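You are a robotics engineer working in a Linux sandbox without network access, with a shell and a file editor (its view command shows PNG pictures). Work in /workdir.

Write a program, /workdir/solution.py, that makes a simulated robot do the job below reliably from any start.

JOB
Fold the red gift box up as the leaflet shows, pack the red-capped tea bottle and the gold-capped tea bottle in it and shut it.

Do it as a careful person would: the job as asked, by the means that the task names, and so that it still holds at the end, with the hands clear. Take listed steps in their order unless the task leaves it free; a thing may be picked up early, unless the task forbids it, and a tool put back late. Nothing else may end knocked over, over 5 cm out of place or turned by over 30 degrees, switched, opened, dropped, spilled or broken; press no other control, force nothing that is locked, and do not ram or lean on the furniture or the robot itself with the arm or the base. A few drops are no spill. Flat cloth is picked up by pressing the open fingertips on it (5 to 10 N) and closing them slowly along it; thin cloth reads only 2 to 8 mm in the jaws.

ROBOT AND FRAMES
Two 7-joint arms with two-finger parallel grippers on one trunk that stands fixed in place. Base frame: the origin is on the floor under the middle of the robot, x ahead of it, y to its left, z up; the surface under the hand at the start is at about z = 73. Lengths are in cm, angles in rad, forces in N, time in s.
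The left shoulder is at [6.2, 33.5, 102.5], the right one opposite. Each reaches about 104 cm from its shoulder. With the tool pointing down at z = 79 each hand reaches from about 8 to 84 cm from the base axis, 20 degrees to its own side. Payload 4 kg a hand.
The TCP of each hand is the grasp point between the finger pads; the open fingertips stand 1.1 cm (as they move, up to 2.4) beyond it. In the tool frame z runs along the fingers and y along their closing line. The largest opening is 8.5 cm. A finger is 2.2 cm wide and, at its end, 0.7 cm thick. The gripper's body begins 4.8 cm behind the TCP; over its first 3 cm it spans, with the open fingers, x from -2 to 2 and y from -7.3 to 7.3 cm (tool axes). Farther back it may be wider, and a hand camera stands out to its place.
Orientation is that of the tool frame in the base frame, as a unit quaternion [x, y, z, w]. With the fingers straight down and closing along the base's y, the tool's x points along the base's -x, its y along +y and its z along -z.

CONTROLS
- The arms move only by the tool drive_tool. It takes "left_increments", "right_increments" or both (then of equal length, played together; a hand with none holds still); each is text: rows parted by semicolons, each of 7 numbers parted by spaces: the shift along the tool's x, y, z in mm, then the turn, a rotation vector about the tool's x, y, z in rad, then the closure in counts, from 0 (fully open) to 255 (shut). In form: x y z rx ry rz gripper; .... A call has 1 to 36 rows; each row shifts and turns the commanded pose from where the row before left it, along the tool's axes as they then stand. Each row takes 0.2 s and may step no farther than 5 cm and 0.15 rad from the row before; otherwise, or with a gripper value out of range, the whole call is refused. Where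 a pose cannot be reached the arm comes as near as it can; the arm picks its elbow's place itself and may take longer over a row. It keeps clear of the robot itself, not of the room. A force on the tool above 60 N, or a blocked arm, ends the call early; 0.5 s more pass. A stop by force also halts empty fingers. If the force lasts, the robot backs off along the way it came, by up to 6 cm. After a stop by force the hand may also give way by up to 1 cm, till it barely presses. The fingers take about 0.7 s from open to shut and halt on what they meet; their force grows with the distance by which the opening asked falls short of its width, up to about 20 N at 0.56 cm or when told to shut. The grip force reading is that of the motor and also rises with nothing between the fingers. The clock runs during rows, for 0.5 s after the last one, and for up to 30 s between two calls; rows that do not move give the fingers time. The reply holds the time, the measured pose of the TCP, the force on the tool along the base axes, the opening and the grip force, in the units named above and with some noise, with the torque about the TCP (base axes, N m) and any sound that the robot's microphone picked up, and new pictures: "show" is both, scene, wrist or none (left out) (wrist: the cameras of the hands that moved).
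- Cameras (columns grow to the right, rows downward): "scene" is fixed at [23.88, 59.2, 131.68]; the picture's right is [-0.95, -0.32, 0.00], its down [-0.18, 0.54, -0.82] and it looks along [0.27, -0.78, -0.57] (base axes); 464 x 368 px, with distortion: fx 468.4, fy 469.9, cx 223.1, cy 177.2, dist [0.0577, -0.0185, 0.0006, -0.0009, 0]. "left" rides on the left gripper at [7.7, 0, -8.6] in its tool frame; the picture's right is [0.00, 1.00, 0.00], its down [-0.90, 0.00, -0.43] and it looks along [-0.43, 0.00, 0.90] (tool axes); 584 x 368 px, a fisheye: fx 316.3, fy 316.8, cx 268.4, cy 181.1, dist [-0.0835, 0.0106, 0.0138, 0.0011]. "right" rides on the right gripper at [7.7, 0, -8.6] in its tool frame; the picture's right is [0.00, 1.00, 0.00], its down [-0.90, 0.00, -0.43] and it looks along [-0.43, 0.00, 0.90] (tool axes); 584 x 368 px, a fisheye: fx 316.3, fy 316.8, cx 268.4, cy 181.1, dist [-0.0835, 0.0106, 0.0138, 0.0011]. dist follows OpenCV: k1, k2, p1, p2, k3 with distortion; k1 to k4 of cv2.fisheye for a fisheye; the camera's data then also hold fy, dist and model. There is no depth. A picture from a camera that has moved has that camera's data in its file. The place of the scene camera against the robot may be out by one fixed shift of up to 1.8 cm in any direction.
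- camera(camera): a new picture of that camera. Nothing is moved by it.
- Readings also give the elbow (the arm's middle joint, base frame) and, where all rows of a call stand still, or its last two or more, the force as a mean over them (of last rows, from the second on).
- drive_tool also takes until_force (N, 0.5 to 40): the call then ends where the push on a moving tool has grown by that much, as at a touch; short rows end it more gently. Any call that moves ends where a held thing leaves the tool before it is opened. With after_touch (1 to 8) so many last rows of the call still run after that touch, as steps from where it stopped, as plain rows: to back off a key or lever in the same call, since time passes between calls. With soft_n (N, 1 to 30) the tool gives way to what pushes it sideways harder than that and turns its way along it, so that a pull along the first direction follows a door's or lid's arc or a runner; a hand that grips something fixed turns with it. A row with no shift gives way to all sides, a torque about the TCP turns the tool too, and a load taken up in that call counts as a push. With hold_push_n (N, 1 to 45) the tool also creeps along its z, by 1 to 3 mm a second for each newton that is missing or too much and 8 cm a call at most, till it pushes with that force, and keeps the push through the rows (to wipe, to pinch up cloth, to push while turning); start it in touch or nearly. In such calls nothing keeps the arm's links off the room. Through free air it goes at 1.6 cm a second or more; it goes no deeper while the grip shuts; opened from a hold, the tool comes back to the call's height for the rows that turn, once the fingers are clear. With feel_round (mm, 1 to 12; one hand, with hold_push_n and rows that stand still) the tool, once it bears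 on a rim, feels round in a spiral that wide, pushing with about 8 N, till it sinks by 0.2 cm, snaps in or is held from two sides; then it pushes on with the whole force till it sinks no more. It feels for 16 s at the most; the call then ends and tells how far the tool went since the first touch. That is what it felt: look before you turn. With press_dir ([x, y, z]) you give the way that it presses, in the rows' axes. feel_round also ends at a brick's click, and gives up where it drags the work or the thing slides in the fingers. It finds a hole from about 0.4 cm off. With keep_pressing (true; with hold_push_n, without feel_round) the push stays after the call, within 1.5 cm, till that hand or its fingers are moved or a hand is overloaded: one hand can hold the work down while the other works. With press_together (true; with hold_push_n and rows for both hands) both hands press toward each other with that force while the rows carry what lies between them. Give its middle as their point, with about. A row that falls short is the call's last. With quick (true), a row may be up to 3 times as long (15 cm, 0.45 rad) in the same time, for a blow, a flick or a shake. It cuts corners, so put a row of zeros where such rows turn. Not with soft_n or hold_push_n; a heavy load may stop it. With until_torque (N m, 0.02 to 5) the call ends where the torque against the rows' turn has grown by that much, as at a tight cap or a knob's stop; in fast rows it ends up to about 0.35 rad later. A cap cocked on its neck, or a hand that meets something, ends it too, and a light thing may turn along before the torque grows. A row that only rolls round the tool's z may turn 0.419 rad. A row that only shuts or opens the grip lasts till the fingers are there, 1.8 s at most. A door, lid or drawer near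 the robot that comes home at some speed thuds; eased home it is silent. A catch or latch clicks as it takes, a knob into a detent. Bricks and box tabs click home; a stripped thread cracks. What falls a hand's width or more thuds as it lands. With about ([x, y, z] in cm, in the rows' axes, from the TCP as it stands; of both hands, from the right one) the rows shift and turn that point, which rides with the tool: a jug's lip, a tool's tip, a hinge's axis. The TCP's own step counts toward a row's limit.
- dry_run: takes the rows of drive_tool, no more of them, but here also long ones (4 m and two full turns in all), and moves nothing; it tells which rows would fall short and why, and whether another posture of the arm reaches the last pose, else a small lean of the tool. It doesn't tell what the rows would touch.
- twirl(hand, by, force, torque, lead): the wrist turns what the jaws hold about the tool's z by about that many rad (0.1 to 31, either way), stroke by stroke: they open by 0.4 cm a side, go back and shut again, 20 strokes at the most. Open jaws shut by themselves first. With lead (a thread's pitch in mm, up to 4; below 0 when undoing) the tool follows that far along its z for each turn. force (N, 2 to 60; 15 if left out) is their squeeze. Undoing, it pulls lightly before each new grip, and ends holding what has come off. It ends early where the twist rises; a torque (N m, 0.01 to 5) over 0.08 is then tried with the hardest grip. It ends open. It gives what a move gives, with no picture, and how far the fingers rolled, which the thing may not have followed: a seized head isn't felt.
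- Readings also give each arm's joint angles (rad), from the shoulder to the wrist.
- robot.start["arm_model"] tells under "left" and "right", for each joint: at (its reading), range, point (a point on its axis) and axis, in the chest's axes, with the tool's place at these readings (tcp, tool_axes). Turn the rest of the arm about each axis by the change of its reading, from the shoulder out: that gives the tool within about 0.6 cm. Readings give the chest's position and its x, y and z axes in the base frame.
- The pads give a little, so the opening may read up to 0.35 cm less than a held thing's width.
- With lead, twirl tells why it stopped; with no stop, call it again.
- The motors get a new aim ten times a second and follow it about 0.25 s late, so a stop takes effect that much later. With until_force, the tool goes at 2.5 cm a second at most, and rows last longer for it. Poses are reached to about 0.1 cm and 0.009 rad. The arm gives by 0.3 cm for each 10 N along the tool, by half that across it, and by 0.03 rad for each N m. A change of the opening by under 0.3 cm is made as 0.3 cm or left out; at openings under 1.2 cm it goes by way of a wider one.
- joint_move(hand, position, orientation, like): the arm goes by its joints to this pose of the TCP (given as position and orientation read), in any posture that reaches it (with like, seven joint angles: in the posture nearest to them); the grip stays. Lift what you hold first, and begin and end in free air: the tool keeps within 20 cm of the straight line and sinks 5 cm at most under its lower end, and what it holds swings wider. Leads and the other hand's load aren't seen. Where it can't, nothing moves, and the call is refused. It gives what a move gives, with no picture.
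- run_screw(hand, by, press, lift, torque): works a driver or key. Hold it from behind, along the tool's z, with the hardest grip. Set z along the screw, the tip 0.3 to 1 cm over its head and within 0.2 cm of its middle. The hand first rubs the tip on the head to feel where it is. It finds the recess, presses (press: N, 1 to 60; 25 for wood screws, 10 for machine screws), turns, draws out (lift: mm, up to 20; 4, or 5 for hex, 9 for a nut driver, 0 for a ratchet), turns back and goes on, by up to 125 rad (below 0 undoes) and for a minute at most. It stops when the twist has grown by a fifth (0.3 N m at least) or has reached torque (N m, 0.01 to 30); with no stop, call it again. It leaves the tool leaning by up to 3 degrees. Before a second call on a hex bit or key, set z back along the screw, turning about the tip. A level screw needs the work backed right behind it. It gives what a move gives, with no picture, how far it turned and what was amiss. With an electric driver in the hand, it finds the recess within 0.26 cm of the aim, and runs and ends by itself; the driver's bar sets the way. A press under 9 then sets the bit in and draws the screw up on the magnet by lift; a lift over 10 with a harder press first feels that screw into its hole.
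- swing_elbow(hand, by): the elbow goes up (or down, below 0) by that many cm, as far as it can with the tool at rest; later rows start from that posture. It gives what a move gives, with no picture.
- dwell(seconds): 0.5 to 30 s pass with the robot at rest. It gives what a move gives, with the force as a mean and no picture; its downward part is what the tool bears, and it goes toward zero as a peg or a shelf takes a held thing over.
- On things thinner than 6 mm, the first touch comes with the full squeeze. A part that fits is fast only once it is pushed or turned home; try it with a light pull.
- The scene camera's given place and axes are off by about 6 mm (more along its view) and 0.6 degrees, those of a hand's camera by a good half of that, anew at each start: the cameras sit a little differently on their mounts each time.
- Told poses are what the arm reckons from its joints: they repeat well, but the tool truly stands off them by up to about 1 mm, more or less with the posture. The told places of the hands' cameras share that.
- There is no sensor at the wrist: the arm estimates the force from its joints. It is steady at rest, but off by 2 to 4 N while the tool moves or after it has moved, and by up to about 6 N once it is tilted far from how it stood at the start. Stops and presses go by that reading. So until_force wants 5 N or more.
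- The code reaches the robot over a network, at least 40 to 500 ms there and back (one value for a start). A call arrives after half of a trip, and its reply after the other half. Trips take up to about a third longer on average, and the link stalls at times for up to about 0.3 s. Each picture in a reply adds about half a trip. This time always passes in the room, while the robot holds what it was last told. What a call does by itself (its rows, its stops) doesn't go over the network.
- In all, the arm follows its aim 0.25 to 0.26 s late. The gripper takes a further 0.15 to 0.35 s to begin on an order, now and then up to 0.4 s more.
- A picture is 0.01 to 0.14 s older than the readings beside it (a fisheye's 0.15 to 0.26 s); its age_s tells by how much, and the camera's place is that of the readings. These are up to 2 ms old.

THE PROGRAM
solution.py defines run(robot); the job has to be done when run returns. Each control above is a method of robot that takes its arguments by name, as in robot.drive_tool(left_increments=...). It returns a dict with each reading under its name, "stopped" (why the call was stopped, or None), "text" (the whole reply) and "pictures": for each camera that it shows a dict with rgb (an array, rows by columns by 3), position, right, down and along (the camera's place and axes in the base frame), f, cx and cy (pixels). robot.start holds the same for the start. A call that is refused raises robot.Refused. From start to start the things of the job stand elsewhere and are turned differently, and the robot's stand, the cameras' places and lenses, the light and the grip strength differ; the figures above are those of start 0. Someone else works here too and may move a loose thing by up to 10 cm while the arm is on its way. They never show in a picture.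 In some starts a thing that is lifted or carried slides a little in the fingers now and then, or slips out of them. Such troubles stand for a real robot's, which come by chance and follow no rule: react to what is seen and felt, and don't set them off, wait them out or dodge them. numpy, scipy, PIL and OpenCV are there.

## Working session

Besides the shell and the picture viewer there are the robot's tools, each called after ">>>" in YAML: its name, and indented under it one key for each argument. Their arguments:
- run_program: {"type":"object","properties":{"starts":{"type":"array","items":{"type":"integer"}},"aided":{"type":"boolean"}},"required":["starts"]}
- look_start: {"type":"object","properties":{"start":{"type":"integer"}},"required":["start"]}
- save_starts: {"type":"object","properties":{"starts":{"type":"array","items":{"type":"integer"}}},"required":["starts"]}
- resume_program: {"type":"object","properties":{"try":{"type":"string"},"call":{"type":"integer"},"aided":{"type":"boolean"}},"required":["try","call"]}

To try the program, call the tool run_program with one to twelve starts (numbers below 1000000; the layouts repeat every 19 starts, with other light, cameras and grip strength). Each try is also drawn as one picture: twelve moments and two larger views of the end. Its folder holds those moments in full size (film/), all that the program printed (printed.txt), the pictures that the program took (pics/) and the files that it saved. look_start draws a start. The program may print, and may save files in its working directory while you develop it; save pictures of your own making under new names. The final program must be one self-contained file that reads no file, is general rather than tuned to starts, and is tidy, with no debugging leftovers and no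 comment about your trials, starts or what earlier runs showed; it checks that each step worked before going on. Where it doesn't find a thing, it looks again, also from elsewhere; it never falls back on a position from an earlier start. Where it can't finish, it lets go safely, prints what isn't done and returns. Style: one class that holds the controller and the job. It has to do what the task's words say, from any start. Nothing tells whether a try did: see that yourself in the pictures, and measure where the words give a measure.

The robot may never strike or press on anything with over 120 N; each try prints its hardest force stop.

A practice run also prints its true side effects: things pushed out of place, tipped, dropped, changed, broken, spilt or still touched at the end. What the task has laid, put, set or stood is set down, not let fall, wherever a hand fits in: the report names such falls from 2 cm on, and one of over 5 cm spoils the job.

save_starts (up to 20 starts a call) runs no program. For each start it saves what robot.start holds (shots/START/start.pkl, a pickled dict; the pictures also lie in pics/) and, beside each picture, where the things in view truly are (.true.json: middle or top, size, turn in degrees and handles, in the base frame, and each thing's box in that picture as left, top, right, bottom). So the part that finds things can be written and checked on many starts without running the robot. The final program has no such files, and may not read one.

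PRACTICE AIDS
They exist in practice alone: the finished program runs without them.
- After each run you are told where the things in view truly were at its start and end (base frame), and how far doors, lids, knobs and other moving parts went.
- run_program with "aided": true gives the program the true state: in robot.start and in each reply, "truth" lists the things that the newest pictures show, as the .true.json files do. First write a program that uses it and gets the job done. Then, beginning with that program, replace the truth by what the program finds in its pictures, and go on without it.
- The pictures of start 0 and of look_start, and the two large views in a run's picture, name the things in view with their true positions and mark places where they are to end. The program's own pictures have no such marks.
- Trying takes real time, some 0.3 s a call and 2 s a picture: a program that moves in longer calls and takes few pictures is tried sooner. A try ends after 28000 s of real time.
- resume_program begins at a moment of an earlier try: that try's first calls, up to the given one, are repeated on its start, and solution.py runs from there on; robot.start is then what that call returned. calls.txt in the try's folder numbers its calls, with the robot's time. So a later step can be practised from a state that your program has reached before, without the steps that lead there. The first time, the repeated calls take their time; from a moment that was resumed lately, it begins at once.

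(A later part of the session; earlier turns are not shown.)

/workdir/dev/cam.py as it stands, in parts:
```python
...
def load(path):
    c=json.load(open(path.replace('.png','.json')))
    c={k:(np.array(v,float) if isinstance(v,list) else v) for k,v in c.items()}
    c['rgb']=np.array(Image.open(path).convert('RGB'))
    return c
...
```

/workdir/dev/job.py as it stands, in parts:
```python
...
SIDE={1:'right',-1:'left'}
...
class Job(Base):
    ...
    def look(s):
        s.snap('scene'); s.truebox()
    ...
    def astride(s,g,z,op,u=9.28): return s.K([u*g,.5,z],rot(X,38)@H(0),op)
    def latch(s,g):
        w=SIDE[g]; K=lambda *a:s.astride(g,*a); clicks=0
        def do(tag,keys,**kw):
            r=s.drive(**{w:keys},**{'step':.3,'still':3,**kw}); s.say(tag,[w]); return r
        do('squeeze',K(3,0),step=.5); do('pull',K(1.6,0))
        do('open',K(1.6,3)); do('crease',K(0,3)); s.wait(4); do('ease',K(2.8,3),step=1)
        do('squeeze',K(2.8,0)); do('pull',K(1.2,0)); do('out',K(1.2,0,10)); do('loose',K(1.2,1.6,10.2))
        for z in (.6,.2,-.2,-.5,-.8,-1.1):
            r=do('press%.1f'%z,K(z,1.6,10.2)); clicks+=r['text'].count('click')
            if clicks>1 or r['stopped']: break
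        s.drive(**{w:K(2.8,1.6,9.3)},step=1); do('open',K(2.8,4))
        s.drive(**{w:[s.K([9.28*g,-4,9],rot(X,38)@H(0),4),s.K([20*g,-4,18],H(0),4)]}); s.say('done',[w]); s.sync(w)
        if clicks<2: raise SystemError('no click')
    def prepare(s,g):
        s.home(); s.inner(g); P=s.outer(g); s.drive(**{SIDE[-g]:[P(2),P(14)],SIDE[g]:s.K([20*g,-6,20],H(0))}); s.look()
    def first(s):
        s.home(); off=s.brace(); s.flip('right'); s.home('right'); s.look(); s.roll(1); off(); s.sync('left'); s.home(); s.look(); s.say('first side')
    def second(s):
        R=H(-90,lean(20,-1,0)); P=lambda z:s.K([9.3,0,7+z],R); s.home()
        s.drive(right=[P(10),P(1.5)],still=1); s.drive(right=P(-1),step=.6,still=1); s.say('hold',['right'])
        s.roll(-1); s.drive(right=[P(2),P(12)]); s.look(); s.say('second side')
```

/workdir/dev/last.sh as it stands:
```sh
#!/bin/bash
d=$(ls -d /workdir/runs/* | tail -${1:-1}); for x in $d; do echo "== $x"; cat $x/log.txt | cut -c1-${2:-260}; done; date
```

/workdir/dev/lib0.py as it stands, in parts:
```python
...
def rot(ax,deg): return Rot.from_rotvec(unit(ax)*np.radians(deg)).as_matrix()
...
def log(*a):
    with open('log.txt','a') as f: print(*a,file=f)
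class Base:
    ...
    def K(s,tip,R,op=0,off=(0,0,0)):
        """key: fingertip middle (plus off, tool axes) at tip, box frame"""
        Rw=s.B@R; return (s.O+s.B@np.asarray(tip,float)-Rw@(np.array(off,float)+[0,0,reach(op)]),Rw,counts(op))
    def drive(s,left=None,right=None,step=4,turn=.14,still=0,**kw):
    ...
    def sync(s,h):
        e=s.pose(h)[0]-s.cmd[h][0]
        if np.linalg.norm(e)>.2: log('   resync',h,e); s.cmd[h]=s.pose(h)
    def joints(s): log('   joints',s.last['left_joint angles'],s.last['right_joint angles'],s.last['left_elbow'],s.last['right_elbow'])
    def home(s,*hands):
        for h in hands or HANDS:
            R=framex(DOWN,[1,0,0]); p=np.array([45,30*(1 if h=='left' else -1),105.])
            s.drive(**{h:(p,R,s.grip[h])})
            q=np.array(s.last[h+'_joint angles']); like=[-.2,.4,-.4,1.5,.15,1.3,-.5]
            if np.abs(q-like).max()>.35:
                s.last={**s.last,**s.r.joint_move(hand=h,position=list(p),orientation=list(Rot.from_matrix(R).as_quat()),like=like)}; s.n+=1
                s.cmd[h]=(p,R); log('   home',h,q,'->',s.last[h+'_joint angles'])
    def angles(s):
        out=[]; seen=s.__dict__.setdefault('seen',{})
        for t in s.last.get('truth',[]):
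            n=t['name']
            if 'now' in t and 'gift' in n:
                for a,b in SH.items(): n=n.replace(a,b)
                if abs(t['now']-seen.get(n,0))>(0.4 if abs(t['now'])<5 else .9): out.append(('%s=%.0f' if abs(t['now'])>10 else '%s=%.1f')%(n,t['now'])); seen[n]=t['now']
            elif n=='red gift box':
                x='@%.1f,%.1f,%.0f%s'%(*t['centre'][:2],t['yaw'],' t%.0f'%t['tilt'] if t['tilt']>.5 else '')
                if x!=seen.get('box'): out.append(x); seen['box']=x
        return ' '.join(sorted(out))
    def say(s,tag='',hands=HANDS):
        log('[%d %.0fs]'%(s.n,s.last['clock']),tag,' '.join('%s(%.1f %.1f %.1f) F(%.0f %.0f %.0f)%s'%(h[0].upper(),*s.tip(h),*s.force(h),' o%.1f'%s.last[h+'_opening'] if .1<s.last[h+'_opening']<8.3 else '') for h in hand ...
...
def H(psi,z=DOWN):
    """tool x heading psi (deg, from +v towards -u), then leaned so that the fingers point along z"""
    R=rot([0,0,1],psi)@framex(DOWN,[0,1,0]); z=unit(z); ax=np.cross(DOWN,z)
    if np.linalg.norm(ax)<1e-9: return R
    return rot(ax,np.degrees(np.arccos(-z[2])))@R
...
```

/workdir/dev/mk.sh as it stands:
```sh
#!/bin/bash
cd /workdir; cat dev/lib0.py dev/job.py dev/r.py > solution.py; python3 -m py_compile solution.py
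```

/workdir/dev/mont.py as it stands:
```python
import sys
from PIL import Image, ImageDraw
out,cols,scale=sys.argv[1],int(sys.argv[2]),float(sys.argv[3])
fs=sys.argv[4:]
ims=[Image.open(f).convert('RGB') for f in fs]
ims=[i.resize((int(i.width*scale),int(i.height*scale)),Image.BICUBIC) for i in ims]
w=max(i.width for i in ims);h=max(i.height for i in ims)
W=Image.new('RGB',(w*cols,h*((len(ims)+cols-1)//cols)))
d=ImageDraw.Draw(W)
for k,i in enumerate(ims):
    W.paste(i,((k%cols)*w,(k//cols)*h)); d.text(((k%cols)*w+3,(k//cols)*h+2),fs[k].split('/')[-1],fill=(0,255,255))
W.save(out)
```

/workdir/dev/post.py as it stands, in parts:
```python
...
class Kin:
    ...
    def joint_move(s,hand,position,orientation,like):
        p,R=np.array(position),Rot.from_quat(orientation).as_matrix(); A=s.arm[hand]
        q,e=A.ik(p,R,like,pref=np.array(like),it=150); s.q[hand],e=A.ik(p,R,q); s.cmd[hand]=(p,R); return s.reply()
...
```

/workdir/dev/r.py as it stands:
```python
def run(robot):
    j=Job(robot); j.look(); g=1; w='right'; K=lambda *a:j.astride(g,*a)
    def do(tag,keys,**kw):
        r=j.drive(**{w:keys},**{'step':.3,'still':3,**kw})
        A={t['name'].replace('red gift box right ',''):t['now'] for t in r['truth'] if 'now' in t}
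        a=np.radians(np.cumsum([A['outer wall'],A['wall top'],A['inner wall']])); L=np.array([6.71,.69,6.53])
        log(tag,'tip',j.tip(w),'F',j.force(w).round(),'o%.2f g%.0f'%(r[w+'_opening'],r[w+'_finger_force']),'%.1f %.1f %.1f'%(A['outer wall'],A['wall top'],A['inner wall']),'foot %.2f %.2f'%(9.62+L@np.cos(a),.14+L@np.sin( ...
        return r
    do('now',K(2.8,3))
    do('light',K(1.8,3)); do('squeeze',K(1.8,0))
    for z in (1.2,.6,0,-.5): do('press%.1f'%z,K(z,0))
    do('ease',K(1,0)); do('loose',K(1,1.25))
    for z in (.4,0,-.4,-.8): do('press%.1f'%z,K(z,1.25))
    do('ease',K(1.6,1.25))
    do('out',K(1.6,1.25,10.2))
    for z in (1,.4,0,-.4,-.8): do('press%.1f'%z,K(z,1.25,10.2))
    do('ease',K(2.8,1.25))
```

>>> resume_program:
  try: "041_start5"
  call: 205
  aided: true

```text
start 5: the program ran to its end; ended at 601 s after 22 calls; force stops 0; side effects: gift box left front ear is still touched; gift box left back ear is still touched; gift box right inner is still touched; picture: runs/042_start5/film.png
truly, at the start (base frame, cm): red gift box middle [44.6, -0.3, 73.1], turned -62.0 degrees; red-capped tea bottle middle [37.5, 29.9, 80.3], turned -120.0 degrees; red gift box inside top [45.0, -0.1, 73.3], turned -62.0 degrees; gold-capped tea bottle middle [44.8, -33.6, 80.3], turned 114.0 degrees; gold bottle cap middle [44.8, -33.6, 87.2], turned 114.0 degrees; red bottle cap middle [37.5, 29.9, 87.2], turned -120.0 degrees; red gift box right inner wall middle [54.2, -18.2, 73.1], turned to 0.0 degrees (shut 90.0, open 0.0); red gift box right wall top middle [52.5, -15.0, 73.1], turned to 0.0 degrees (shut 90.0, open 0.0); red gift box left back ear middle [47.5, 15.2, 73.1], turned to 0.0 degrees (shut 90.0, open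 0.0); red gift box left lid wing middle [57.0, 18.9, 73.1], turned to 0.0 degrees (shut 90.0, open 0.0); red gift box right outer wall middle [50.8, -11.8, 73.1], turned to 0.0 degrees (shut 90.0, open 0.0); red gift box right front ear middle [41.7, -15.9, 73.1], turned to -0.0 degrees (shut 90.0, open 0.0); red gift box back wall middle [53.5, 4.4, 73.1], turned to -0.0 degrees (shut 90.0, open 0.0); red gift box lid middle [62.2, 9.1, 73.1], turned to -0.0 degrees (shut 90.0, open 0.0); red gift box left outer wall middle [38.4, 11.1, 73.1], turned to 0.0 degrees (shut 90.0, open 0.0); red gift box left wall top middle [36.7, 14.4, 73.1], turned to 0.0 degrees (shut 90.0, open 0.0)
truly, at the end (base frame, cm): red gift box middle [50.3, -0.6, 73.2], turned -91.0 degrees; red-capped tea bottle middle [60.1, 43.1, 80.3], turned -120.0 degrees; red gift box inside top [50.7, -0.6, 73.3], turned -91.0 degrees; gold-capped tea bottle middle [59.9, -43.1, 80.3], turned 114.0 degrees; red gift box right inner wall middle [50.2, -9.5, 76.9], turned to 116.1 degrees (shut 90.0, open 0.0); red gift box right outer wall middle [50.2, -10.2, 76.5], turned to 90.1 degrees (shut 90.0, open 0.0); red gift box right wall top middle [50.2, -9.9, 80.0], turned to 61.2 degrees (shut 90.0, open 0.0); red gift box right front ear middle [46.6, -9.9, 76.3], turned to 89.7 degrees (shut 90.0, open 0.0); red gift box right back ear middle [53.8, -10.0, 76.3], turned to 89.7 degrees (shut 90.0, open 0.0); red gift box left front ear middle [46.8, 8.9, 76.3], turned to 87.1 degrees (shut 90.0, open 0.0); red gift box left back ear middle [54.0, 8.8, 76.3], turned to 86.2 degrees (shut 90.0, open 0.0); red gift box left outer wall middle [50.5, 12.4, 73.2], turned to 0.1 degrees (shut 90.0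, open 0.0); red gift box left wall top middle [50.5, 16.1, 73.2], turned to -0.0 degrees (shut 90.0, open 0.0); red gift box front wall middle [43.7, -0.5, 76.5], turned to 91.3 degrees (shut 90.0, open 0.0); red gift box back wall middle [56.9, -0.7, 76.5], turned to 91.3 degrees (shut 90.0, open 0.0); red gift box left lid wing middle [61.2, 7.6, 85.6], turned to 93.0 degrees (shut 90.0, open 0.0)
truly, parts that move: red gift box right inner wall turns from 90 (shut) to 0 (open) degrees: 0 at the start, 0 to 140.9 on the way, 116.1 at the end; red gift box right wall top turns from 90 (shut) to 0 (open) degrees: 0 at the start, 0 to 72 on the way, 61.2 at the end; red gift box left back ear turns from 90 (shut) to 0 (open) degrees: 0 at the start, 0 to 87 on the way, 86.2 at the end; red gift box left lid wing turns from 90 (shut) to 0 (open) degrees: 0 at the start, 0 to 93.4 on the way, 93 at the end; red gift box right outer wall turns from 90 (shut) to 0 (open) degrees: 0 at the start, 0 to 90.5 on the way, 90.1 at the end; red gift box right front ear turns from 90 (shut) to 0 (open) degrees: -0 at the start, -0 to 90.2 on the way, 89.7 at the end; red gift box back wall turns from 90 (shut) to 0 (open) degrees: -0 at the start, -0 to 92 on the way, 91.3 at the end; red gift box lid turns from 90 (shut) to 0 (open) degrees: -0 at the start, -95.9 to -0 on the way, -59.3 at the end
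```

```bash
cd /workdir; dev/last.sh 1 170
```

```text
== /workdir/runs/042_start5
now tip [9.3  0.51 2.85] F [0. 0. 2.] o3.00 g0 89.5 57.2 109.3 foot 7.52 0.89
light tip [9.25 0.51 2.28] F [ 2. -1. 13.] o3.00 g0 89.5 56.3 110.9 foot 7.61 0.88
squeeze tip [9.34 0.55 2.17] F [ 1. -1. 10.] o0.93 g29 90.4 58.8 120.8 foot 8.98 0.67
press1.2 tip [9.32 0.56 2.16] F [ 3. -4. 24.] o0.93 g29 90.4 59.6 119.9 foot 8.96 0.66
press0.6 tip [9.32 0.58 2.14] F [ 7. -9. 35.] o0.93 g29 90.4 60.8 118.8 foot 8.97 0.65
press0.0 tip [9.31 0.58 2.14] F [  9. -12.  45.] o0.93 g28 90.3 62.1 117.7 foot 8.98 0.64
press-0.5 tip [9.31 0.59 2.11] F [ 10. -13.  56.] o0.93 g29 90.2 64.7 115.2 foot 8.98 0.61
ease tip [9.31 0.59 2.09] F [ 4. -5. 25.] o0.93 g29 90.1 66.8 113.2 foot 8.99 0.59
loose tip [9.24 0.58 2.05] F [ 5. -3. 23.] o1.20 g0 90.1 67.6 111.1 foot 8.83 0.58
press0.4 tip [9.21 0.57 1.99] F [ 7. -7. 34.] o1.20 g0 90.0 68.9 108.6 foot 8.69 0.57
press0.0 tip [9.2  0.58 1.96] F [ 8. -8. 42.] o1.20 g0 89.9 69.8 107.5 foot 8.67 0.57
press-0.4 tip [9.19 0.57 1.94] F [ 9. -9. 49.] o1.25 g0 89.8 70.1 107.2 foot 8.67 0.57
press-0.8 tip [9.17 0.58 1.92] F [ 11. -11.  57.] o1.25 g1 89.8 70.4 106.9 foot 8.66 0.56
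ease tip [9.23 0.63 2.07] F [ 2. -1. 10.] o1.25 g0 89.8 69.4 107.9 foot 8.67 0.57
out tip [9.42 0.63 2.09] F [-9.  2.  9.] o1.25 g2 89.9 69.1 109.8 foot 8.85 0.57
press1.0 tip [9.42 0.61 2.04] F [-8. -1. 20.] o1.25 g1 89.9 68.9 110.0 foot 8.85 0.57
press0.4 tip [9.41 0.59 2.  ] F [-5. -4. 32.] o1.25 g0 89.9 69.2 109.6 foot 8.84 0.57
press0.0 tip [9.39 0.57 1.96] F [-2. -6. 40.] o1.20 g0 89.9 69.6 109.3 foot 8.85 0.56
press-0.4 tip [9.36 0.57 1.94] F [-0. -7. 46.] o1.20 g0 89.8 69.8 109.0 foot 8.84 0.56
press-0.8 tip [9.31 0.58 1.91] F [ 1. -9. 54.] o1.20 g0 89.8 69.9 108.9 foot 8.84 0.56
ease tip [9.33 0.57 2.8 ] F [2. 1. 0.] o1.25 g1 90.1 61.2 116.0 foot 8.70 0.66
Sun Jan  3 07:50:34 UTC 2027
```

```bash
cd /workdir; python3 - <<'E'
s=open('dev/r.py').read()
a=s.index("    do('now'")
s=s[:a]+'''    do('light',K(1.8,3))
    for op in (1.08,1.0,.92,.8):
        do('op%.2f'%op,K(1.8,op)); n=0
        for z in (1.2,.6,0,-.5):
            r=do('press%.1f'%z,K(z,op),still=4); n+=r['text'].count('click')
        do('ease',K(2,op),step=1)
        if n: break
        do('wide',K(2,2))
'''
open('dev/r.py','w').write(s)
E
dev/mk.sh
```

```text
(no output)
```

>>> resume_program:
  try: "041_start5"
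  call: 205
  aided: true

```text
start 5: the program ran to its end; ended at 609 s after 26 calls; force stops 0; side effects: gift box left front ear is still touched; gift box left back ear is still touched; gift box right side is still touched; gift box right roll is still touched; gift box right inner is still touched; picture: runs/043_start5/film.png
truly, at the start (base frame, cm): red gift box middle [44.6, -0.3, 73.1], turned -62.0 degrees; red-capped tea bottle middle [37.5, 29.9, 80.3], turned -120.0 degrees; red gift box inside top [45.0, -0.1, 73.3], turned -62.0 degrees; gold-capped tea bottle middle [44.8, -33.6, 80.3], turned 114.0 degrees; gold bottle cap middle [44.8, -33.6, 87.2], turned 114.0 degrees; red bottle cap middle [37.5, 29.9, 87.2], turned -120.0 degrees; red gift box right inner wall middle [54.2, -18.2, 73.1], turned to 0.0 degrees (shut 90.0, open 0.0); red gift box right wall top middle [52.5, -15.0, 73.1], turned to 0.0 degrees (shut 90.0, open 0.0); red gift box left back ear middle [47.5, 15.2, 73.1], turned to 0.0 degrees (shut 90.0, open 0.0); red gift box left lid wing middle [57.0, 18.9, 73.1], turned to 0.0 degrees (shut 90.0, open 0.0); red gift box right outer wall middle [50.8, -11.8, 73.1], turned to 0.0 degrees (shut 90.0, open 0.0); red gift box right front ear middle [41.7, -15.9, 73.1], turned to -0.0 degrees (shut 90.0, open 0.0); red gift box back wall middle [53.5, 4.4, 73.1], turned to -0.0 degrees (shut 90.0, open 0.0); red gift box lid middle [62.2, 9.1, 73.1], turned to -0.0 degrees (shut 90.0, open 0.0); red gift box left outer wall middle [38.4, 11.1, 73.1], turned to 0.0 degrees (shut 90.0, open 0.0); red gift box left wall top middle [36.7, 14.4, 73.1], turned to 0.0 degrees (shut 90.0, open 0.0)
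truly, at the end (base frame, cm): red gift box middle [50.2, -0.6, 73.2], turned -90.0 degrees; red-capped tea bottle middle [60.1, 43.1, 80.3], turned -120.0 degrees; red gift box inside top [50.6, -0.6, 73.3], turned -90.0 degrees; gold-capped tea bottle middle [59.9, -43.1, 80.3], turned 114.0 degrees; red gift box right inner wall middle [50.1, -9.5, 76.5], turned to 88.8 degrees (shut 90.0, open 0.0); red gift box right outer wall middle [50.1, -10.2, 76.5], turned to 89.6 degrees (shut 90.0, open 0.0); red gift box right wall top middle [50.1, -9.9, 79.9], turned to 91.2 degrees (shut 90.0, open 0.0); red gift box left back ear middle [54.1, 9.0, 76.5], turned to 84.2 degrees (shut 90.0, open 0.0); red gift box left front ear middle [46.5, 9.0, 76.5], turned to 85.0 degrees (shut 90.0, open 0.0); red gift box left outer wall middle [50.3, 12.4, 73.2], turned to 0.1 degrees (shut 90.0, open 0.0); red gift box left wall top middle [50.3, 16.1, 73.2], turned to -0.0 degrees (shut 90.0, open 0.0); red gift box front wall middle [43.4, -0.5, 76.5], turned to 87.8 degrees (shut 90.0, open 0.0); red gift box back wall middle [57.0, -0.6, 76.5], turned to 87.7 degrees (shut 90.0, open 0.0); red gift box left lid wing middle [61.8, 7.7, 85.3], turned to 93.0 degrees (shut 90.0, open 0.0); red gift box left inner wall middle [50.4, 19.7, 73.2], turned to -0.0 degrees (shut 90.0, open 0.0); red gift box right lid wing middle [61.7, -9.0, 85.4], turned to 93.9 degrees (shut 90.0, open 0.0)
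truly, parts that move: red gift box right inner wall turns from 90 (shut) to 0 (open) degrees: 0 at the start, 0 to 119.9 on the way, 88.8 at the end; red gift box right wall top turns from 90 (shut) to 0 (open) degrees: 0 at the start, 0 to 91.5 on the way, 91.2 at the end; red gift box left back ear turns from 90 (shut) to 0 (open) degrees: 0 at the start, 0 to 86.7 on the way, 84.2 at the end; red gift box left lid wing turns from 90 (shut) to 0 (open) degrees: 0 at the start, 0 to 93 on the way, 93 at the end; red gift box right outer wall turns from 90 (shut) to 0 (open) degrees: 0 at the start, 0 to 90.4 on the way, 89.6 at the end; red gift box right front ear turns from 90 (shut) to 0 (open) degrees: -0 at the start, -0 to -0 on the way, -0 at the end; red gift box back wall turns from 90 (shut) to 0 (open) degrees: -0 at the start, -0 to 91.3 on the way, 87.7 at the end; red gift box lid turns from 90 (shut) to 0 (open) degrees: -0 at the start, -0 to -0 on the way, -0 at the end
```

```bash
cd /workdir; dev/last.sh 1 170
```

```text
== /workdir/runs/043_start5
light tip [9.24 0.48 2.24] F [ 0. -1. 12.] o3.00 g0 89.5 57.0 110.3 foot 7.61 0.87
op1.08 tip [9.3  0.54 2.17] F [ 2. -1. 11.] o1.05 g4 90.4 58.4 119.9 foot 8.83 0.68
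press1.2 tip [9.29 0.56 2.14] F [ 4. -3. 22.] o1.00 g4 90.4 59.2 119.3 foot 8.85 0.67
press0.6 tip [9.29 0.56 2.06] F [ 6. -5. 32.] o1.05 g5 89.9 68.6 110.1 foot 8.83 0.57
press0.0 tip [9.28 0.56 2.02] F [ 7. -8. 43.] o1.05 g6 89.9 69.4 109.1 foot 8.80 0.57
press-0.5 tip [9.12 0.72 2.01] F [11. -9. 57.] o1.20 g5 90.2 69.8 107.9 foot 8.71 0.56
ease tip [9.2  0.77 2.16] F [1. 3. 7.] o1.12 g2 89.8 69.4 108.3 foot 8.71 0.57
wide tip [9.13 0.76 2.23] F [ 2.  1. 10.] o1.95 g0 90.3 64.9 107.3 foot 8.11 0.67
op1.00 tip [9.22 0.79 2.16] F [ 3.  1. 12.] o1.07 g2 89.9 67.9 110.4 foot 8.79 0.58
press1.2 tip [9.22 0.81 2.13] F [ 5. -2. 24.] o1.07 g2 89.9 69.4 108.9 foot 8.78 0.57
press0.6 tip [9.21 0.74 2.08] F [ 7. -4. 36.] o1.05 g3 90.1 69.4 109.2 foot 8.81 0.56
press0.0 tip [9.19 0.75 2.06] F [ 8. -7. 46.] o1.07 g3 90.2 69.5 109.2 foot 8.82 0.56
press-0.5 tip [9.17 0.76 2.04] F [10. -9. 56.] o1.12 g4 90.3 69.5 109.2 foot 8.82 0.56
ease tip [9.24 0.76 2.13] F [4. 2. 9.] o1.05 g2 89.9 69.2 109.5 foot 8.83 0.57
wide tip [9.2  0.76 2.21] F [2. 3. 9.] o2.00 g0 90.4 62.9 110.2 foot 8.22 0.67
op0.92 tip [9.24 0.75 2.15] F [ 3.  3. 10.] o0.95 g2 90.3 68.2 111.7 foot 8.97 0.57
   ! heard: click, click
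press1.2 tip [9.27 0.75 2.02] F [ 3.  0. 20.] o0.95 g2 89.9 80.1 100.2 foot 8.97 0.44
press0.6 tip [9.22 0.74 1.93] F [ 6. -2. 31.] o1.00 g4 90.0 85.2 95.2 foot 8.98 0.38
press0.0 tip [9.19 0.74 1.88] F [ 7. -6. 41.] o1.00 g5 90.2 88.4 91.9 foot 8.96 0.34
press-0.5 tip [9.17 0.75 1.85] F [ 9. -7. 50.] o1.05 g4 90.4 91.5 88.9 foot 8.97 0.30
ease tip [9.28 0.53 1.93] F [2. 2. 1.] o0.95 g3 89.6 91.2 88.8 foot 8.93 0.31
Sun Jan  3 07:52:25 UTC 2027
```

```bash
cd /workdir; python3 - <<'E'
s=open('dev/job.py').read()
a=s.index("    def latch(s,g):"); b=s.index("    def prepare(s,g):")
s=s[:a]+'''    def latch(s,g):
        w=SIDE[g]; K=lambda *a:s.astride(g,*a); clicks=0
        def do(tag,keys,**kw):
            r=s.drive(**{w:keys},**{'step':.3,'still':3,**kw}); s.say(tag,[w]); return r['text'].count('click')
        do('squeeze',K(3,0),step=.5); do('pull',K(1.8,0)); do('wide',K(1.8,1.6))
        for op in (.9,.82,.74,.9,.66):
            clicks+=do('op%.2f'%op,K(1.8,op))
            for z in (.8,.1,-.4): clicks+=do('press',K(z,op))
            do('ease',K(2,op),step=1,still=1)
            if clicks>1: break
            do('wide',K(2,2))
        do('open',K(2.8,4))
        s.drive(**{w:[s.K([9.28*g,-4,9],rot(X,38)@H(0),4),s.K([20*g,-4,18],H(0),4)]}); s.say('done',[w]); s.sync(w)
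        if clicks<2: raise SystemError('no click')
'''+s[b:]
open('dev/job.py','w').write(s)
E
cat > dev/r.py <<'E'
def run(robot):
    j=Job(robot); j.look(); j.say('start'); j.first(); j.prepare(-1); j.second()
E
dev/mk.sh
```

```text
(no output)
```

>>> resume_program:
  try: "038_start5"
  call: 172
  aided: true

```text
start 5: the program crashed; ended at 580 s after 44 calls; force stops 0; side effects: none; picture: runs/044_start5/film.png
truly, at the start (base frame, cm): red gift box middle [44.6, -0.3, 73.1], turned -62.0 degrees; red-capped tea bottle middle [37.5, 29.9, 80.3], turned -120.0 degrees; red gift box inside top [45.0, -0.1, 73.3], turned -62.0 degrees; gold-capped tea bottle middle [44.8, -33.6, 80.3], turned 114.0 degrees; gold bottle cap middle [44.8, -33.6, 87.2], turned 114.0 degrees; red bottle cap middle [37.5, 29.9, 87.2], turned -120.0 degrees; red gift box right inner wall middle [54.2, -18.2, 73.1], turned to 0.0 degrees (shut 90.0, open 0.0); red gift box right wall top middle [52.5, -15.0, 73.1], turned to 0.0 degrees (shut 90.0, open 0.0); red gift box left back ear middle [47.5, 15.2, 73.1], turned to 0.0 degrees (shut 90.0, open 0.0); red gift box left lid wing middle [57.0, 18.9, 73.1], turned to 0.0 degrees (shut 90.0, open 0.0); red gift box right outer wall middle [50.8, -11.8, 73.1], turned to 0.0 degrees (shut 90.0, open 0.0); red gift box right front ear middle [41.7, -15.9, 73.1], turned to -0.0 degrees (shut 90.0, open 0.0); red gift box back wall middle [53.5, 4.4, 73.1], turned to -0.0 degrees (shut 90.0, open 0.0); red gift box lid middle [62.2, 9.1, 73.1], turned to -0.0 degrees (shut 90.0, open 0.0); red gift box left outer wall middle [38.4, 11.1, 73.1], turned to 0.0 degrees (shut 90.0, open 0.0); red gift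 box left wall top middle [36.7, 14.4, 73.1], turned to 0.0 degrees (shut 90.0, open 0.0)
truly, at the end (base frame, cm): red gift box middle [50.4, -0.4, 73.1], turned -90.0 degrees; red-capped tea bottle middle [60.1, 43.1, 80.3], turned -120.0 degrees; red gift box inside top [50.8, -0.4, 73.3], turned -90.0 degrees; gold-capped tea bottle middle [59.9, -43.1, 80.3], turned 114.0 degrees; gold bottle cap middle [59.9, -43.1, 87.2], turned 114.0 degrees; red bottle cap middle [60.1, 43.1, 87.2], turned -120.0 degrees; red gift box right wall top middle [50.4, -9.7, 79.9], turned to 89.9 degrees (shut 90.0, open 0.0); red gift box right lid wing middle [61.3, -8.7, 85.6], turned to 93.9 degrees (shut 90.0, open 0.0); red gift box left lid wing middle [61.3, 8.0, 85.6], turned to 93.0 degrees (shut 90.0, open 0.0); red gift box left inner wall middle [50.5, 19.9, 73.2], turned to -0.0 degrees (shut 90.0, open 0.0); red gift box left wall top middle [50.5, 16.3, 73.2], turned to -0.0 degrees (shut 90.0, open 0.0); red gift box right front ear middle [46.8, -9.7, 76.4], turned to 89.6 degrees (shut 90.0, open 0.0); red gift box right outer wall middle [50.4, -10.0, 76.5], turned to 89.6 degrees (shut 90.0, open 0.0); red gift box left front ear middle [46.8, 9.2, 76.4], turned to 85.5 degrees (shut 90.0, open 0.0); red gift box right inner wall middle [50.4, -9.3, 76.5], turned to 89.5 degrees (shut 90.0, open 0.0); red gift box right back ear middle [54.0, -9.7, 76.3], turned to 89.6 degrees (shut 90.0, open 0.0)
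truly, parts that move: red gift box right inner wall turns from 90 (shut) to 0 (open) degrees: 0 at the start, 0 to 140.2 on the way, 89.5 at the end; red gift box right wall top turns from 90 (shut) to 0 (open) degrees: 0 at the start, 0 to 90.9 on the way, 89.9 at the end; red gift box left back ear turns from 90 (shut) to 0 (open) degrees: 0 at the start, 0 to 89.6 on the way, 86.7 at the end; red gift box left lid wing turns from 90 (shut) to 0 (open) degrees: 0 at the start, 0 to 93.3 on the way, 93 at the end; red gift box right outer wall turns from 90 (shut) to 0 (open) degrees: 0 at the start, 0 to 90.5 on the way, 89.6 at the end; red gift box right front ear turns from 90 (shut) to 0 (open) degrees: -0 at the start, -0 to 90.2 on the way, 89.6 at the end; red gift box back wall turns from 90 (shut) to 0 (open) degrees: -0 at the start, -0 to 92 on the way, 91.1 at the end; red gift box lid turns from 90 (shut) to 0 (open) degrees: -0 at the start, -96.6 to -0 on the way, -58.7 at the end
Traceback (most recent call last):
  File "solution.py", line 336, in run
    j=Job(robot); j.look(); j.say('start'); j.first(); j.prepare(-1); j.second()
                                            ~~~~~~~^^
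  File "solution.py", line 330, in first
    s.home(); off=s.brace(); s.flip('right'); s.home('right'); s.look(); s.roll(1); off(); s.sync('left'); s.home(); s.look(); s.say('first side')
                                                                                                           ~~~~~~^^
  File "solution.py", line 84, in home
    s.last={**s.last,**s.r.joint_move(hand=h,position=list(p),orientation=list(Rot.from_matrix(R).as_quat()),like=like)}; s.n+=1
                       ~~~~~~~~~~~~~~^^^^^^^^^^^^^^^^^^^^^^^^^^^^^^^^^^^^^^^^^^^^^^^^^^^^^^^^^^^^^^^^^^^^^^^^^^^^^^^^^^
Refused: it found no way there; nothing moved
```

```bash
cd /workdir; dev/last.sh 1 170 | grep -v joints | tail -n +17
```

```text
[24 541s] roll120 R(7.6 0.0 4.7) F(4 -1 2) o4.3 | Rin=120 Rtop=5.9
[25 543s] roll135 R(8.0 0.2 4.2) F(2 0 3) o3.5 | Rin=132 Rtop=7.3
[27 547s] roll150 R(8.4 0.4 3.7) F(2 1 2) o2.7 | @50.4,-0.5,-91 Lbear=88 Rin=139 Rtop=12
[28 549s] roll170 R(8.7 0.4 3.6) F(1 -1 7) o1.9 | Rin=134 Rtop=29
[29 550s] squeeze R(9.2 0.4 3.4) F(2 -2 8) o1.2 | Lbear=87 Rin=128 Rtop=47
[30 552s] pull R(9.3 0.5 3.2) F(6 -9 30) o0.9 | Lfear=86 Rin=122 Rtop=58
[31 554s] wide R(9.0 0.4 2.2) F(1 -3 12) o1.6 | Rin=117 Rtop=56
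[32 556s] op0.90 R(9.2 0.5 2.2) F(3 -3 13) o1.1 | @50.4,-0.5,-90 Rin=122
[33 558s] press R(9.2 0.6 2.2) F(6 -6 30) o1.1 | Rin=120 Rtop=58
[34 560s] press R(9.2 0.6 2.1) F(9 -9 43) o1.1 | @50.5,-0.5,-90 Rin=108 Rtop=70
   ! heard: click, click
[37 567s] press R(9.1 0.8 1.9) F(9 -7 52) o1.1 | @50.5,-0.3,-90 Lbear=89 Rin=90 Rtop=91 bwall=91 fwall=90
[38 568s] ease R(9.1 0.7 1.9) F(0 2 6) o1.0 | 
[39 570s] open R(9.3 0.6 2.8) F(1 -1 1) o4.0 | @50.4,-0.4,-90 Rtop=90
[40 574s] done R(20.0 -4.1 17.9) F(1 1 2) o4.0 | 
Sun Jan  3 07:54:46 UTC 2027
```

```bash
cd /workdir; python3 - <<'E'
import pickle,numpy as np
st=pickle.load(open('shots/5/start.pkl','rb'))
for h in ('left','right'):
    m=st['arm_model'][h]; print(np.round(m['range'],2).tolist()); print(np.round(m['point'],1).tolist()); print(np.round(m['axis'],2).tolist(), m['at'])
E
grep -n "joints\|home" runs/044_start5/log.txt | cut -c1-200; tail -8 runs/044_start5/calls.txt
```

```text
[[-3.05, 3.05], [-2.2, 2.2], [-3.05, 3.05], [0.03, 2.53], [-3.05, 3.05], [-2.04, 2.04], [-3.05, 3.05]]
[[6.0, 33.0, -12.8], [5.9, 33.5, 0.0], [16.1, 35.3, 18.3], [26.1, 36.0, 36.9], [42.6, 24.2, 31.8], [51.1, 18.5, 29.2], [51.1, 18.5, 12.4]]
[[0.0, 0.0, -1.0], [-0.11, 0.99, 0.0], [0.49, 0.06, 0.87], [0.46, 0.83, -0.31], [0.81, -0.54, -0.25], [0.55, 0.83, 0.0], [0.0, 0.0, -1.0]] [-0.1131, 0.51225, -0.6826, 1.42646, 0.32533, 1.31703, 2.55377]
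[[-3.05, 3.05], [-2.2, 2.2], [-3.05, 3.05], [0.03, 2.53], [-3.05, 3.05], [-2.04, 2.04], [-3.05, 3.05]]
[[6.0, -33.0, -12.8], [5.8, -33.5, 0.0], [18.3, -39.1, 16.0], [30.7, -43.6, 32.4], [47.6, -32.1, 28.2], [56.2, -26.4, 25.8], [56.2, -26.4, 9.1]]
[[0.0, 0.0, 1.0], [0.37, 0.93, 0.0], [-0.6, 0.24, -0.76], [-0.36, 0.77, 0.53], [-0.82, -0.53, 0.22], [-0.54, 0.84, 0.0], [0.0, -0.0, 1.0]] [-0.37594, 0.70546, -0.94544, 1.36764, 0.5681, 1.35123, 2.56686]
2:   home left [-0.06  0.21 -0.17  1.61  0.04  1.32 -0.11] -> [-0.412, 0.265, -0.627, 1.592, 0.155, 1.339, -0.234]
3:   home right [-0.82  0.64 -1.54  1.59  0.64  1.52 -0.74] -> [-0.421, 0.267, -0.639, 1.593, 0.161, 1.337, -0.237]
8:   joints [-0.853, 1.766, -1.204, 1.815, 0.112, 0.442, 1.868] [1.407, 0.878, 0.866, 2.299, 0.066, -0.719, -0.775] [32.5, 64.79, 94.88] [12.11, -0.91, 129.0]
12:   home right [ 0.19  0.2   0.14  1.62 -0.03  1.32 -0.04] -> [-0.394, 0.26, -0.607, 1.597, 0.154, 1.33, -0.232]
15:   joints [-0.853, 1.761, -1.204, 1.817, 0.112, 0.442, 1.866] [-0.552, 1.08, -0.972, 2.131, -0.23, -0.087, 0.421] [32.49, 64.77, 95.11] [37.01, -52.99, 122.8]
208 564.0 s drive_tool
209 566.6 s drive_tool
210 568.0 s drive_tool
211 570.5 s drive_tool
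212 573.5 s drive_tool
213 575.5 s drive_tool
214 578.7 s drive_tool
215 580.1 s drive_tool
```

```bash
cd /workdir; python3 - <<'E'
s=open('dev/lib0.py').read()
a=s.index("            if np.abs(q-like).max()>.35:"); b=s.index("    def angles(s):")
s=s[:a]+'''            if np.abs(q-like).max()>.5:
                for dp in ((0,0,0),(5,0,0),(0,0,6),(8,0,8)):
                    try:
                        s.last={**s.last,**s.r.joint_move(hand=h,position=list(p+dp),orientation=list(Rot.from_matrix(R).as_quat()),like=like)}; s.n+=1
                        s.cmd[h]=(p+dp,R); log('   home',h,q,'->',s.last[h+'_joint angles']); break
                    except s.r.Refused as e: log('   home refused',h,q,dp,e)
'''+s[b:]
open('dev/lib0.py','w').write(s)
E
cat > dev/r.py <<'E'
def run(robot):
    j=Job(robot); j.look(); j.say('start'); j.joints(); j.home(); j.joints(); j.look(); j.prepare(-1); j.second()
E
dev/mk.sh
```

```text
(no output)
```

>>> resume_program:
  try: "044_start5"
  call: 214
  aided: true

```text
start 5: the program ran to its end; ended at 733 s after 62 calls; force stops 0; side effects: none; picture: runs/045_start5/film.png
truly, at the start (base frame, cm): red gift box middle [44.6, -0.3, 73.1], turned -62.0 degrees; red-capped tea bottle middle [37.5, 29.9, 80.3], turned -120.0 degrees; red gift box inside top [45.0, -0.1, 73.3], turned -62.0 degrees; gold-capped tea bottle middle [44.8, -33.6, 80.3], turned 114.0 degrees; gold bottle cap middle [44.8, -33.6, 87.2], turned 114.0 degrees; red bottle cap middle [37.5, 29.9, 87.2], turned -120.0 degrees; red gift box right inner wall middle [54.2, -18.2, 73.1], turned to 0.0 degrees (shut 90.0, open 0.0); red gift box right wall top middle [52.5, -15.0, 73.1], turned to 0.0 degrees (shut 90.0,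 open 0.0); red gift box left back ear middle [47.5, 15.2, 73.1], turned to 0.0 degrees (shut 90.0, open 0.0); red gift box left lid wing middle [57.0, 18.9, 73.1], turned to 0.0 degrees (shut 90.0, open 0.0); red gift box right outer wall middle [50.8, -11.8, 73.1], turned to 0.0 degrees (shut 90.0, open 0.0); red gift box right front ear middle [41.7, -15.9, 73.1], turned to -0.0 degrees (shut 90.0, open 0.0); red gift box back wall middle [53.5, 4.4, 73.1], turned to -0.0 degrees (shut 90.0, open 0.0); red gift box lid middle [62.2, 9.1, 73.1], turned to -0.0 degrees (shut 90.0, open 0.0); red gift box left outer wall middle [38.4, 11.1, 73.1], turned to 0.0 degrees (shut 90.0, open 0.0); red gift box left wall top middle [36.7, 14.4, 73.1], turned to 0.0 degrees (shut 90.0, open 0.0)
truly, at the end (base frame, cm): red gift box middle [50.8, -0.5, 73.1], turned -91.0 degrees; red-capped tea bottle middle [60.1, 43.1, 80.3], turned -120.0 degrees; red gift box inside top [51.2, -0.5, 73.3], turned -91.0 degrees; gold-capped tea bottle middle [59.9, -43.1, 80.3], turned 114.0 degrees; red gift box right lid wing middle [61.6, -9.0, 85.5], turned to 93.9 degrees (shut 90.0, open 0.0); red gift box right wall top middle [50.6, -9.8, 79.9], turned to 89.7 degrees (shut 90.0, open 0.0); red gift box left wall top middle [50.9, 8.8, 79.8], turned to 90.7 degrees (shut 90.0, open 0.0); red gift box right outer wall middle [50.6, -10.2, 76.5], turned to 89.6 degrees (shut 90.0, open 0.0); red gift box right inner wall middle [50.6, -9.5, 76.6], turned to 89.7 degrees (shut 90.0, open 0.0); red gift box right front ear middle [47.0, -9.8, 76.4], turned to 89.6 degrees (shut 90.0, open 0.0); red gift box right back ear middle [54.3, -9.9, 76.3], turned to 89.6 degrees (shut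 90.0, open 0.0); red gift box lid middle [63.0, -0.7, 83.3], turned to -58.3 degrees (shut 90.0, open 0.0); red gift box tuck flap middle [66.5, -0.7, 89.1], turned to 98.7 degrees (shut 90.0, open 0.0); red gift box left front ear middle [47.2, 8.8, 76.4], turned to 89.6 degrees (shut 90.0, open 0.0); red gift box left outer wall middle [50.9, 9.1, 76.5], turned to 89.6 degrees (shut 90.0, open 0.0); red gift box left inner wall middle [50.9, 8.4, 76.5], turned to 88.7 degrees (shut 90.0, open 0.0)
truly, parts that move: red gift box right inner wall turns from 90 (shut) to 0 (open) degrees: 0 at the start, 0 to 140.2 on the way, 89.7 at the end; red gift box right wall top turns from 90 (shut) to 0 (open) degrees: 0 at the start, 0 to 90.9 on the way, 89.7 at the end; red gift box left back ear turns from 90 (shut) to 0 (open) degrees: 0 at the start, 0 to 90.2 on the way, 89.6 at the end; red gift box left lid wing turns from 90 (shut) to 0 (open) degrees: 0 at the start, 0 to 93.3 on the way, 93 at the end; red gift box right outer wall turns from 90 (shut) to 0 (open) degrees: 0 at the start, 0 to 90.5 on the way, 89.6 at the end; red gift box right front ear turns from 90 (shut) to 0 (open) degrees: -0 at the start, -0 to 90.2 on the way, 89.6 at the end; red gift box back wall turns from 90 (shut) to 0 (open) degrees: -0 at the start, -0 to 92 on the way, 90.5 at the end; red gift box lid turns from 90 (shut) to 0 (open) degrees: -0 at the start, -96.6 to -0 on the way, -58.3 at the end
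```

```bash
cd /workdir; dev/last.sh 1 190
```

```text
== /workdir/runs/045_start5
[1 579s] start L(-30.5 -5.4 30.2) F(-0 -1 1) o6.3 R(20.1 -4.5 17.9) F(1 1 0) o4.0 | @50.4,-0.4,-90 Rbear=90 Rfear=90 Rin=90 Rout=90 Rtop=90 Rwing=94 bwall=91 fwall=90 lid=-59 tuck=99
   joints [-0.375, 0.255, -0.578, 1.595, 0.143, 1.333, -0.225] [-0.44, 0.672, -1.189, 1.772, -2.454, -1.162, 2.171] [15.32, 37.41, 143.29] [28.91, -44.79, 135.79]
   home right [-0.8   0.55 -1.41  1.59 -2.6  -1.47  2.5 ] -> [-0.428, 0.265, -0.649, 1.599, 0.162, 1.33, -0.241]
   joints [-0.375, 0.257, -0.579, 1.599, 0.143, 1.332, -0.218] [-0.428, 0.265, -0.649, 1.599, 0.162, 1.33, -0.241] [15.4, 37.41, 143.31] [15.41, -38.01, 143.2]
[10 607s] hold R(-11.9 0.1 0.2) F(8 -4 23) o7.3 | @50.5,-0.4,-90 Lbear=87 Lfear=86 Lwing=93
   joints [-0.007, 0.48, -0.215, 1.698, 0.117, 0.977, -1.813] [0.677, 1.052, -0.183, 1.14, 0.147, 0.932, -2.423] [25.31, 33.7, 139.91] [34.8, -10.48, 123.41]
[13 613s] nudge L(-24.6 -0.1 0.3) F(-14 -0 0) | Lin=1.3 Ltop=1.3
[14 614s] off L(-25.5 -0.1 0.4) F(-1 -1 3) | 
[15 617s] push L(-24.5 -0.0 -0.0) F(-19 1 6) | @50.5,-0.5,-90
[16 620s] lift20 L(-23.9 -0.0 2.5) F(-16 0 5) | Lin=13 Ltop=11
[17 623s] lift40 L(-21.9 -0.1 4.5) F(-4 -1 3) | Lin=40 Ltop=14
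[19 631s] over L(-14.8 -0.1 5.4) F(1 -2 3) | Lin=104 Ltop=12
[20 636s] rest L(-27.9 -0.0 15.8) F(-1 -2 0) | Lin=59 Ltop=2.8
[25 647s] hold R(3.5 0.1 0.5) F(7 -4 29) o5.3 | 
[28 660s] over L(-11.6 -0.0 1.8) F(1 -1 2) | @50.6,-0.5,-90 Lin=155 Ltop=10
[29 662s] rest L(-19.5 -0.0 3.1) F(-0 -2 -1) | Lin=91 Ltop=3.0
[30 666s] push L(-18.1 0.0 0.1) F(-15 -4 4) | Lin=104
[31 670s] 42 L(-15.8 0.0 5.3) F(-10 -1 10) | Lfear=87 Lin=95 Lout=45 Ltop=4.2
[33 677s] up L(-12.3 -0.0 7.2) F(-5 -4 16) | Lbear=89 Lfear=89 Lin=93 Lout=77 Ltop=3.7
[34 680s] rest L(-25.0 -0.0 9.1) F(-1 -2 0) | Lbear=87 Lfear=88 Ltop=2.7
[41 695s] hold R(9.2 -0.0 7.0) F(4 -4 21) | 
[42 698s] open L(-10.7 0.4 7.1) F(0 -4 -0) | Lout=46
[43 701s] 90 L(-6.9 -0.5 7.7) F(-0 -3 0) | Lbear=90 Lfear=90 Lout=87
   joints [-0.525, 1.084, -0.967, 2.101, -0.216, -0.065, 0.414] [-0.026, 0.719, -0.428, 1.775, -0.115, 0.588, -1.768] [37.5, 52.21, 122.61] [33.47, -34.31, 134.3]
[44 702s] roll90 L(-7.4 -0.3 6.3) F(-0 -4 -0) o6.0 | Lout=88
[45 704s] roll105 L(-7.4 -0.2 5.4) F(-1 -2 -0) o5.3 | Lin=107
[46 705s] roll120 L(-7.6 -0.1 4.7) F(0 -2 0) o4.4 | Lin=121 Lout=90
[47 706s] roll135 L(-8.1 0.1 4.2) F(0 -3 3) o3.5 | Lin=134
[48 708s] roll150 L(-8.4 0.3 3.9) F(-0 -3 2) o2.6 | Lin=140
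[49 709s] roll170 L(-8.7 0.3 3.7) F(3 -4 7) o2.0 | Lin=135
[50 711s] squeeze L(-9.2 0.2 3.3) F(1 -6 8) o1.1 | Lin=125
[51 713s] pull L(-9.3 0.3 3.2) F(-5 -12 29) o0.9 | Lin=121
[52 716s] wide L(-9.1 0.2 2.2) F(-1 -7 10) o1.6 | Lin=116
[53 718s] op0.90 L(-9.2 0.2 2.2) F(-0 -6 9) o1.1 | Lin=121
[54 720s] press L(-9.2 0.2 2.2) F(-2 -10 27) o1.1 | Lin=116
[55 721s] press L(-9.2 0.2 2.1) F(-5 -12 39) o1.1 | Lin=109
   ! heard: click, click
[57 726s] press L(-9.1 0.3 1.9) F(-9 -18 52) o1.1 | Lin=88
[58 727s] ease L(-9.2 0.4 2.0) F(-0 -4 5) o1.0 | @50.7,-0.6,-91
[59 729s] open L(-9.3 0.7 2.7) F(1 -2 0) o4.0 | @50.8,-0.5,-91
[60 732s] done L(-20.1 -3.9 17.9) F(-0 -1 1) o4.0 | 
[62 733s] second side L(-20.0 -4.5 17.8) F(0 -2 0) o4.0 R(9.4 0.0 19.0) F(1 -0 -1) | Ltop=91
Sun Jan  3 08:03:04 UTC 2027
```

```bash
cd /workdir; ls runs/045_start5/pics | tail -3; tail -2 runs/045_start5/calls.txt; f=$(ls runs/045_start5/pics/*scene.png | tail -1); python3 dev/mont.py pics/m.png 1 2 $f; python3 - <<'E'
import json
for c in ('scene','left','right'):
    for t in json.load(open('/workdir/shots/5/pics/000_%s.true.json'%c))['things']:
        if 'bottle' in t['name'] or 'inside' in t['name']: print(c,t)
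E
```

```text
306_scene.png
332_scene.json
332_scene.png
275 732.9 s drive_tool
276 733.0 s camera
scene {'name': 'red-capped tea bottle', 'centre': [37.5, 29.9, 80.3], 'size': [5.8, 5.6, 14.6], 'yaw': -120.0, 'tilt': 0, 'foot_top_z': [73.0, 87.6], 'box': [202, 231, 218, 261]}
scene {'name': 'red gift box inside', 'top': [45.0, -0.1, 73.3], 'size': [14.8, 10.7], 'yaw': -62.0}
scene {'name': 'gold-capped tea bottle', 'centre': [44.8, -33.6, 80.3], 'size': [5.8, 5.6, 14.6], 'yaw': 114.0, 'tilt': 0, 'foot_top_z': [73.0, 87.6], 'box': [249, 144, 261, 156]}
scene {'name': 'gold bottle cap', 'centre': [44.8, -33.6, 87.2], 'size': [4.0, 3.9, 1.6], 'yaw': 114.0, 'tilt': 0, 'foot_top_z': [86.3, 88.0], 'box': [251, 138, 260, 146]}
scene {'name': 'red bottle cap', 'centre': [37.5, 29.9, 87.2], 'size': [4.0, 3.9, 1.6], 'yaw': -120.0, 'tilt': 0, 'foot_top_z': [86.3, 88.0], 'box': [205, 224, 216, 234]}
left {'name': 'red-capped tea bottle', 'centre': [37.5, 29.9, 80.3], 'size': [5.8, 5.6, 14.6], 'yaw': -120.0, 'tilt': 0, 'foot_top_z': [73.0, 87.6], 'box': [337, -50, 436, 37]}
left {'name': 'red gift box inside', 'top': [45.0, -0.1, 73.3], 'size': [14.8, 10.7], 'yaw': -62.0}
left {'name': 'gold-capped tea bottle', 'centre': [44.8, -33.6, 80.3], 'size': [5.8, 5.6, 14.6], 'yaw': 114.0, 'tilt': 0, 'foot_top_z': [73.0, 87.6], 'box': [-68, 77, -10, 137]}
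left {'name': 'gold bottle cap', 'centre': [44.8, -33.6, 87.2], 'size': [4.0, 3.9, 1.6], 'yaw': 114.0, 'tilt': 0, 'foot_top_z': [86.3, 88.0]}
left {'name': 'red bottle cap', 'centre': [37.5, 29.9, 87.2], 'size': [4.0, 3.9, 1.6], 'yaw': -120.0, 'tilt': 0, 'foot_top_z': [86.3, 88.0], 'box': [385, -45, 452, 19]}
right {'name': 'red-capped tea bottle', 'centre': [37.5, 29.9, 80.3], 'size': [5.8, 5.6, 14.6], 'yaw': -120.0, 'tilt': 0, 'foot_top_z': [73.0, 87.6], 'box': [580, 32, 593, 61]}
right {'name': 'red gift box inside', 'top': [45.0, -0.1, 73.3], 'size': [14.8, 10.7], 'yaw': -62.0}
right {'name': 'gold-capped tea bottle', 'centre': [44.8, -33.6, 80.3], 'size': [5.8, 5.6, 14.6], 'yaw': 114.0, 'tilt': 0, 'foot_top_z': [73.0, 87.6], 'box': [136, -37, 231, 48]}
right {'name': 'gold bottle cap', 'centre': [44.8, -33.6, 87.2], 'size': [4.0, 3.9, 1.6], 'yaw': 114.0, 'tilt': 0, 'foot_top_z': [86.3, 88.0], 'box': [118, -35, 193, 34]}
right {'name': 'red bottle cap', 'centre': [37.5, 29.9, 87.2], 'size': [4.0, 3.9, 1.6], 'yaw': -120.0, 'tilt': 0, 'foot_top_z': [86.3, 88.0]}
```

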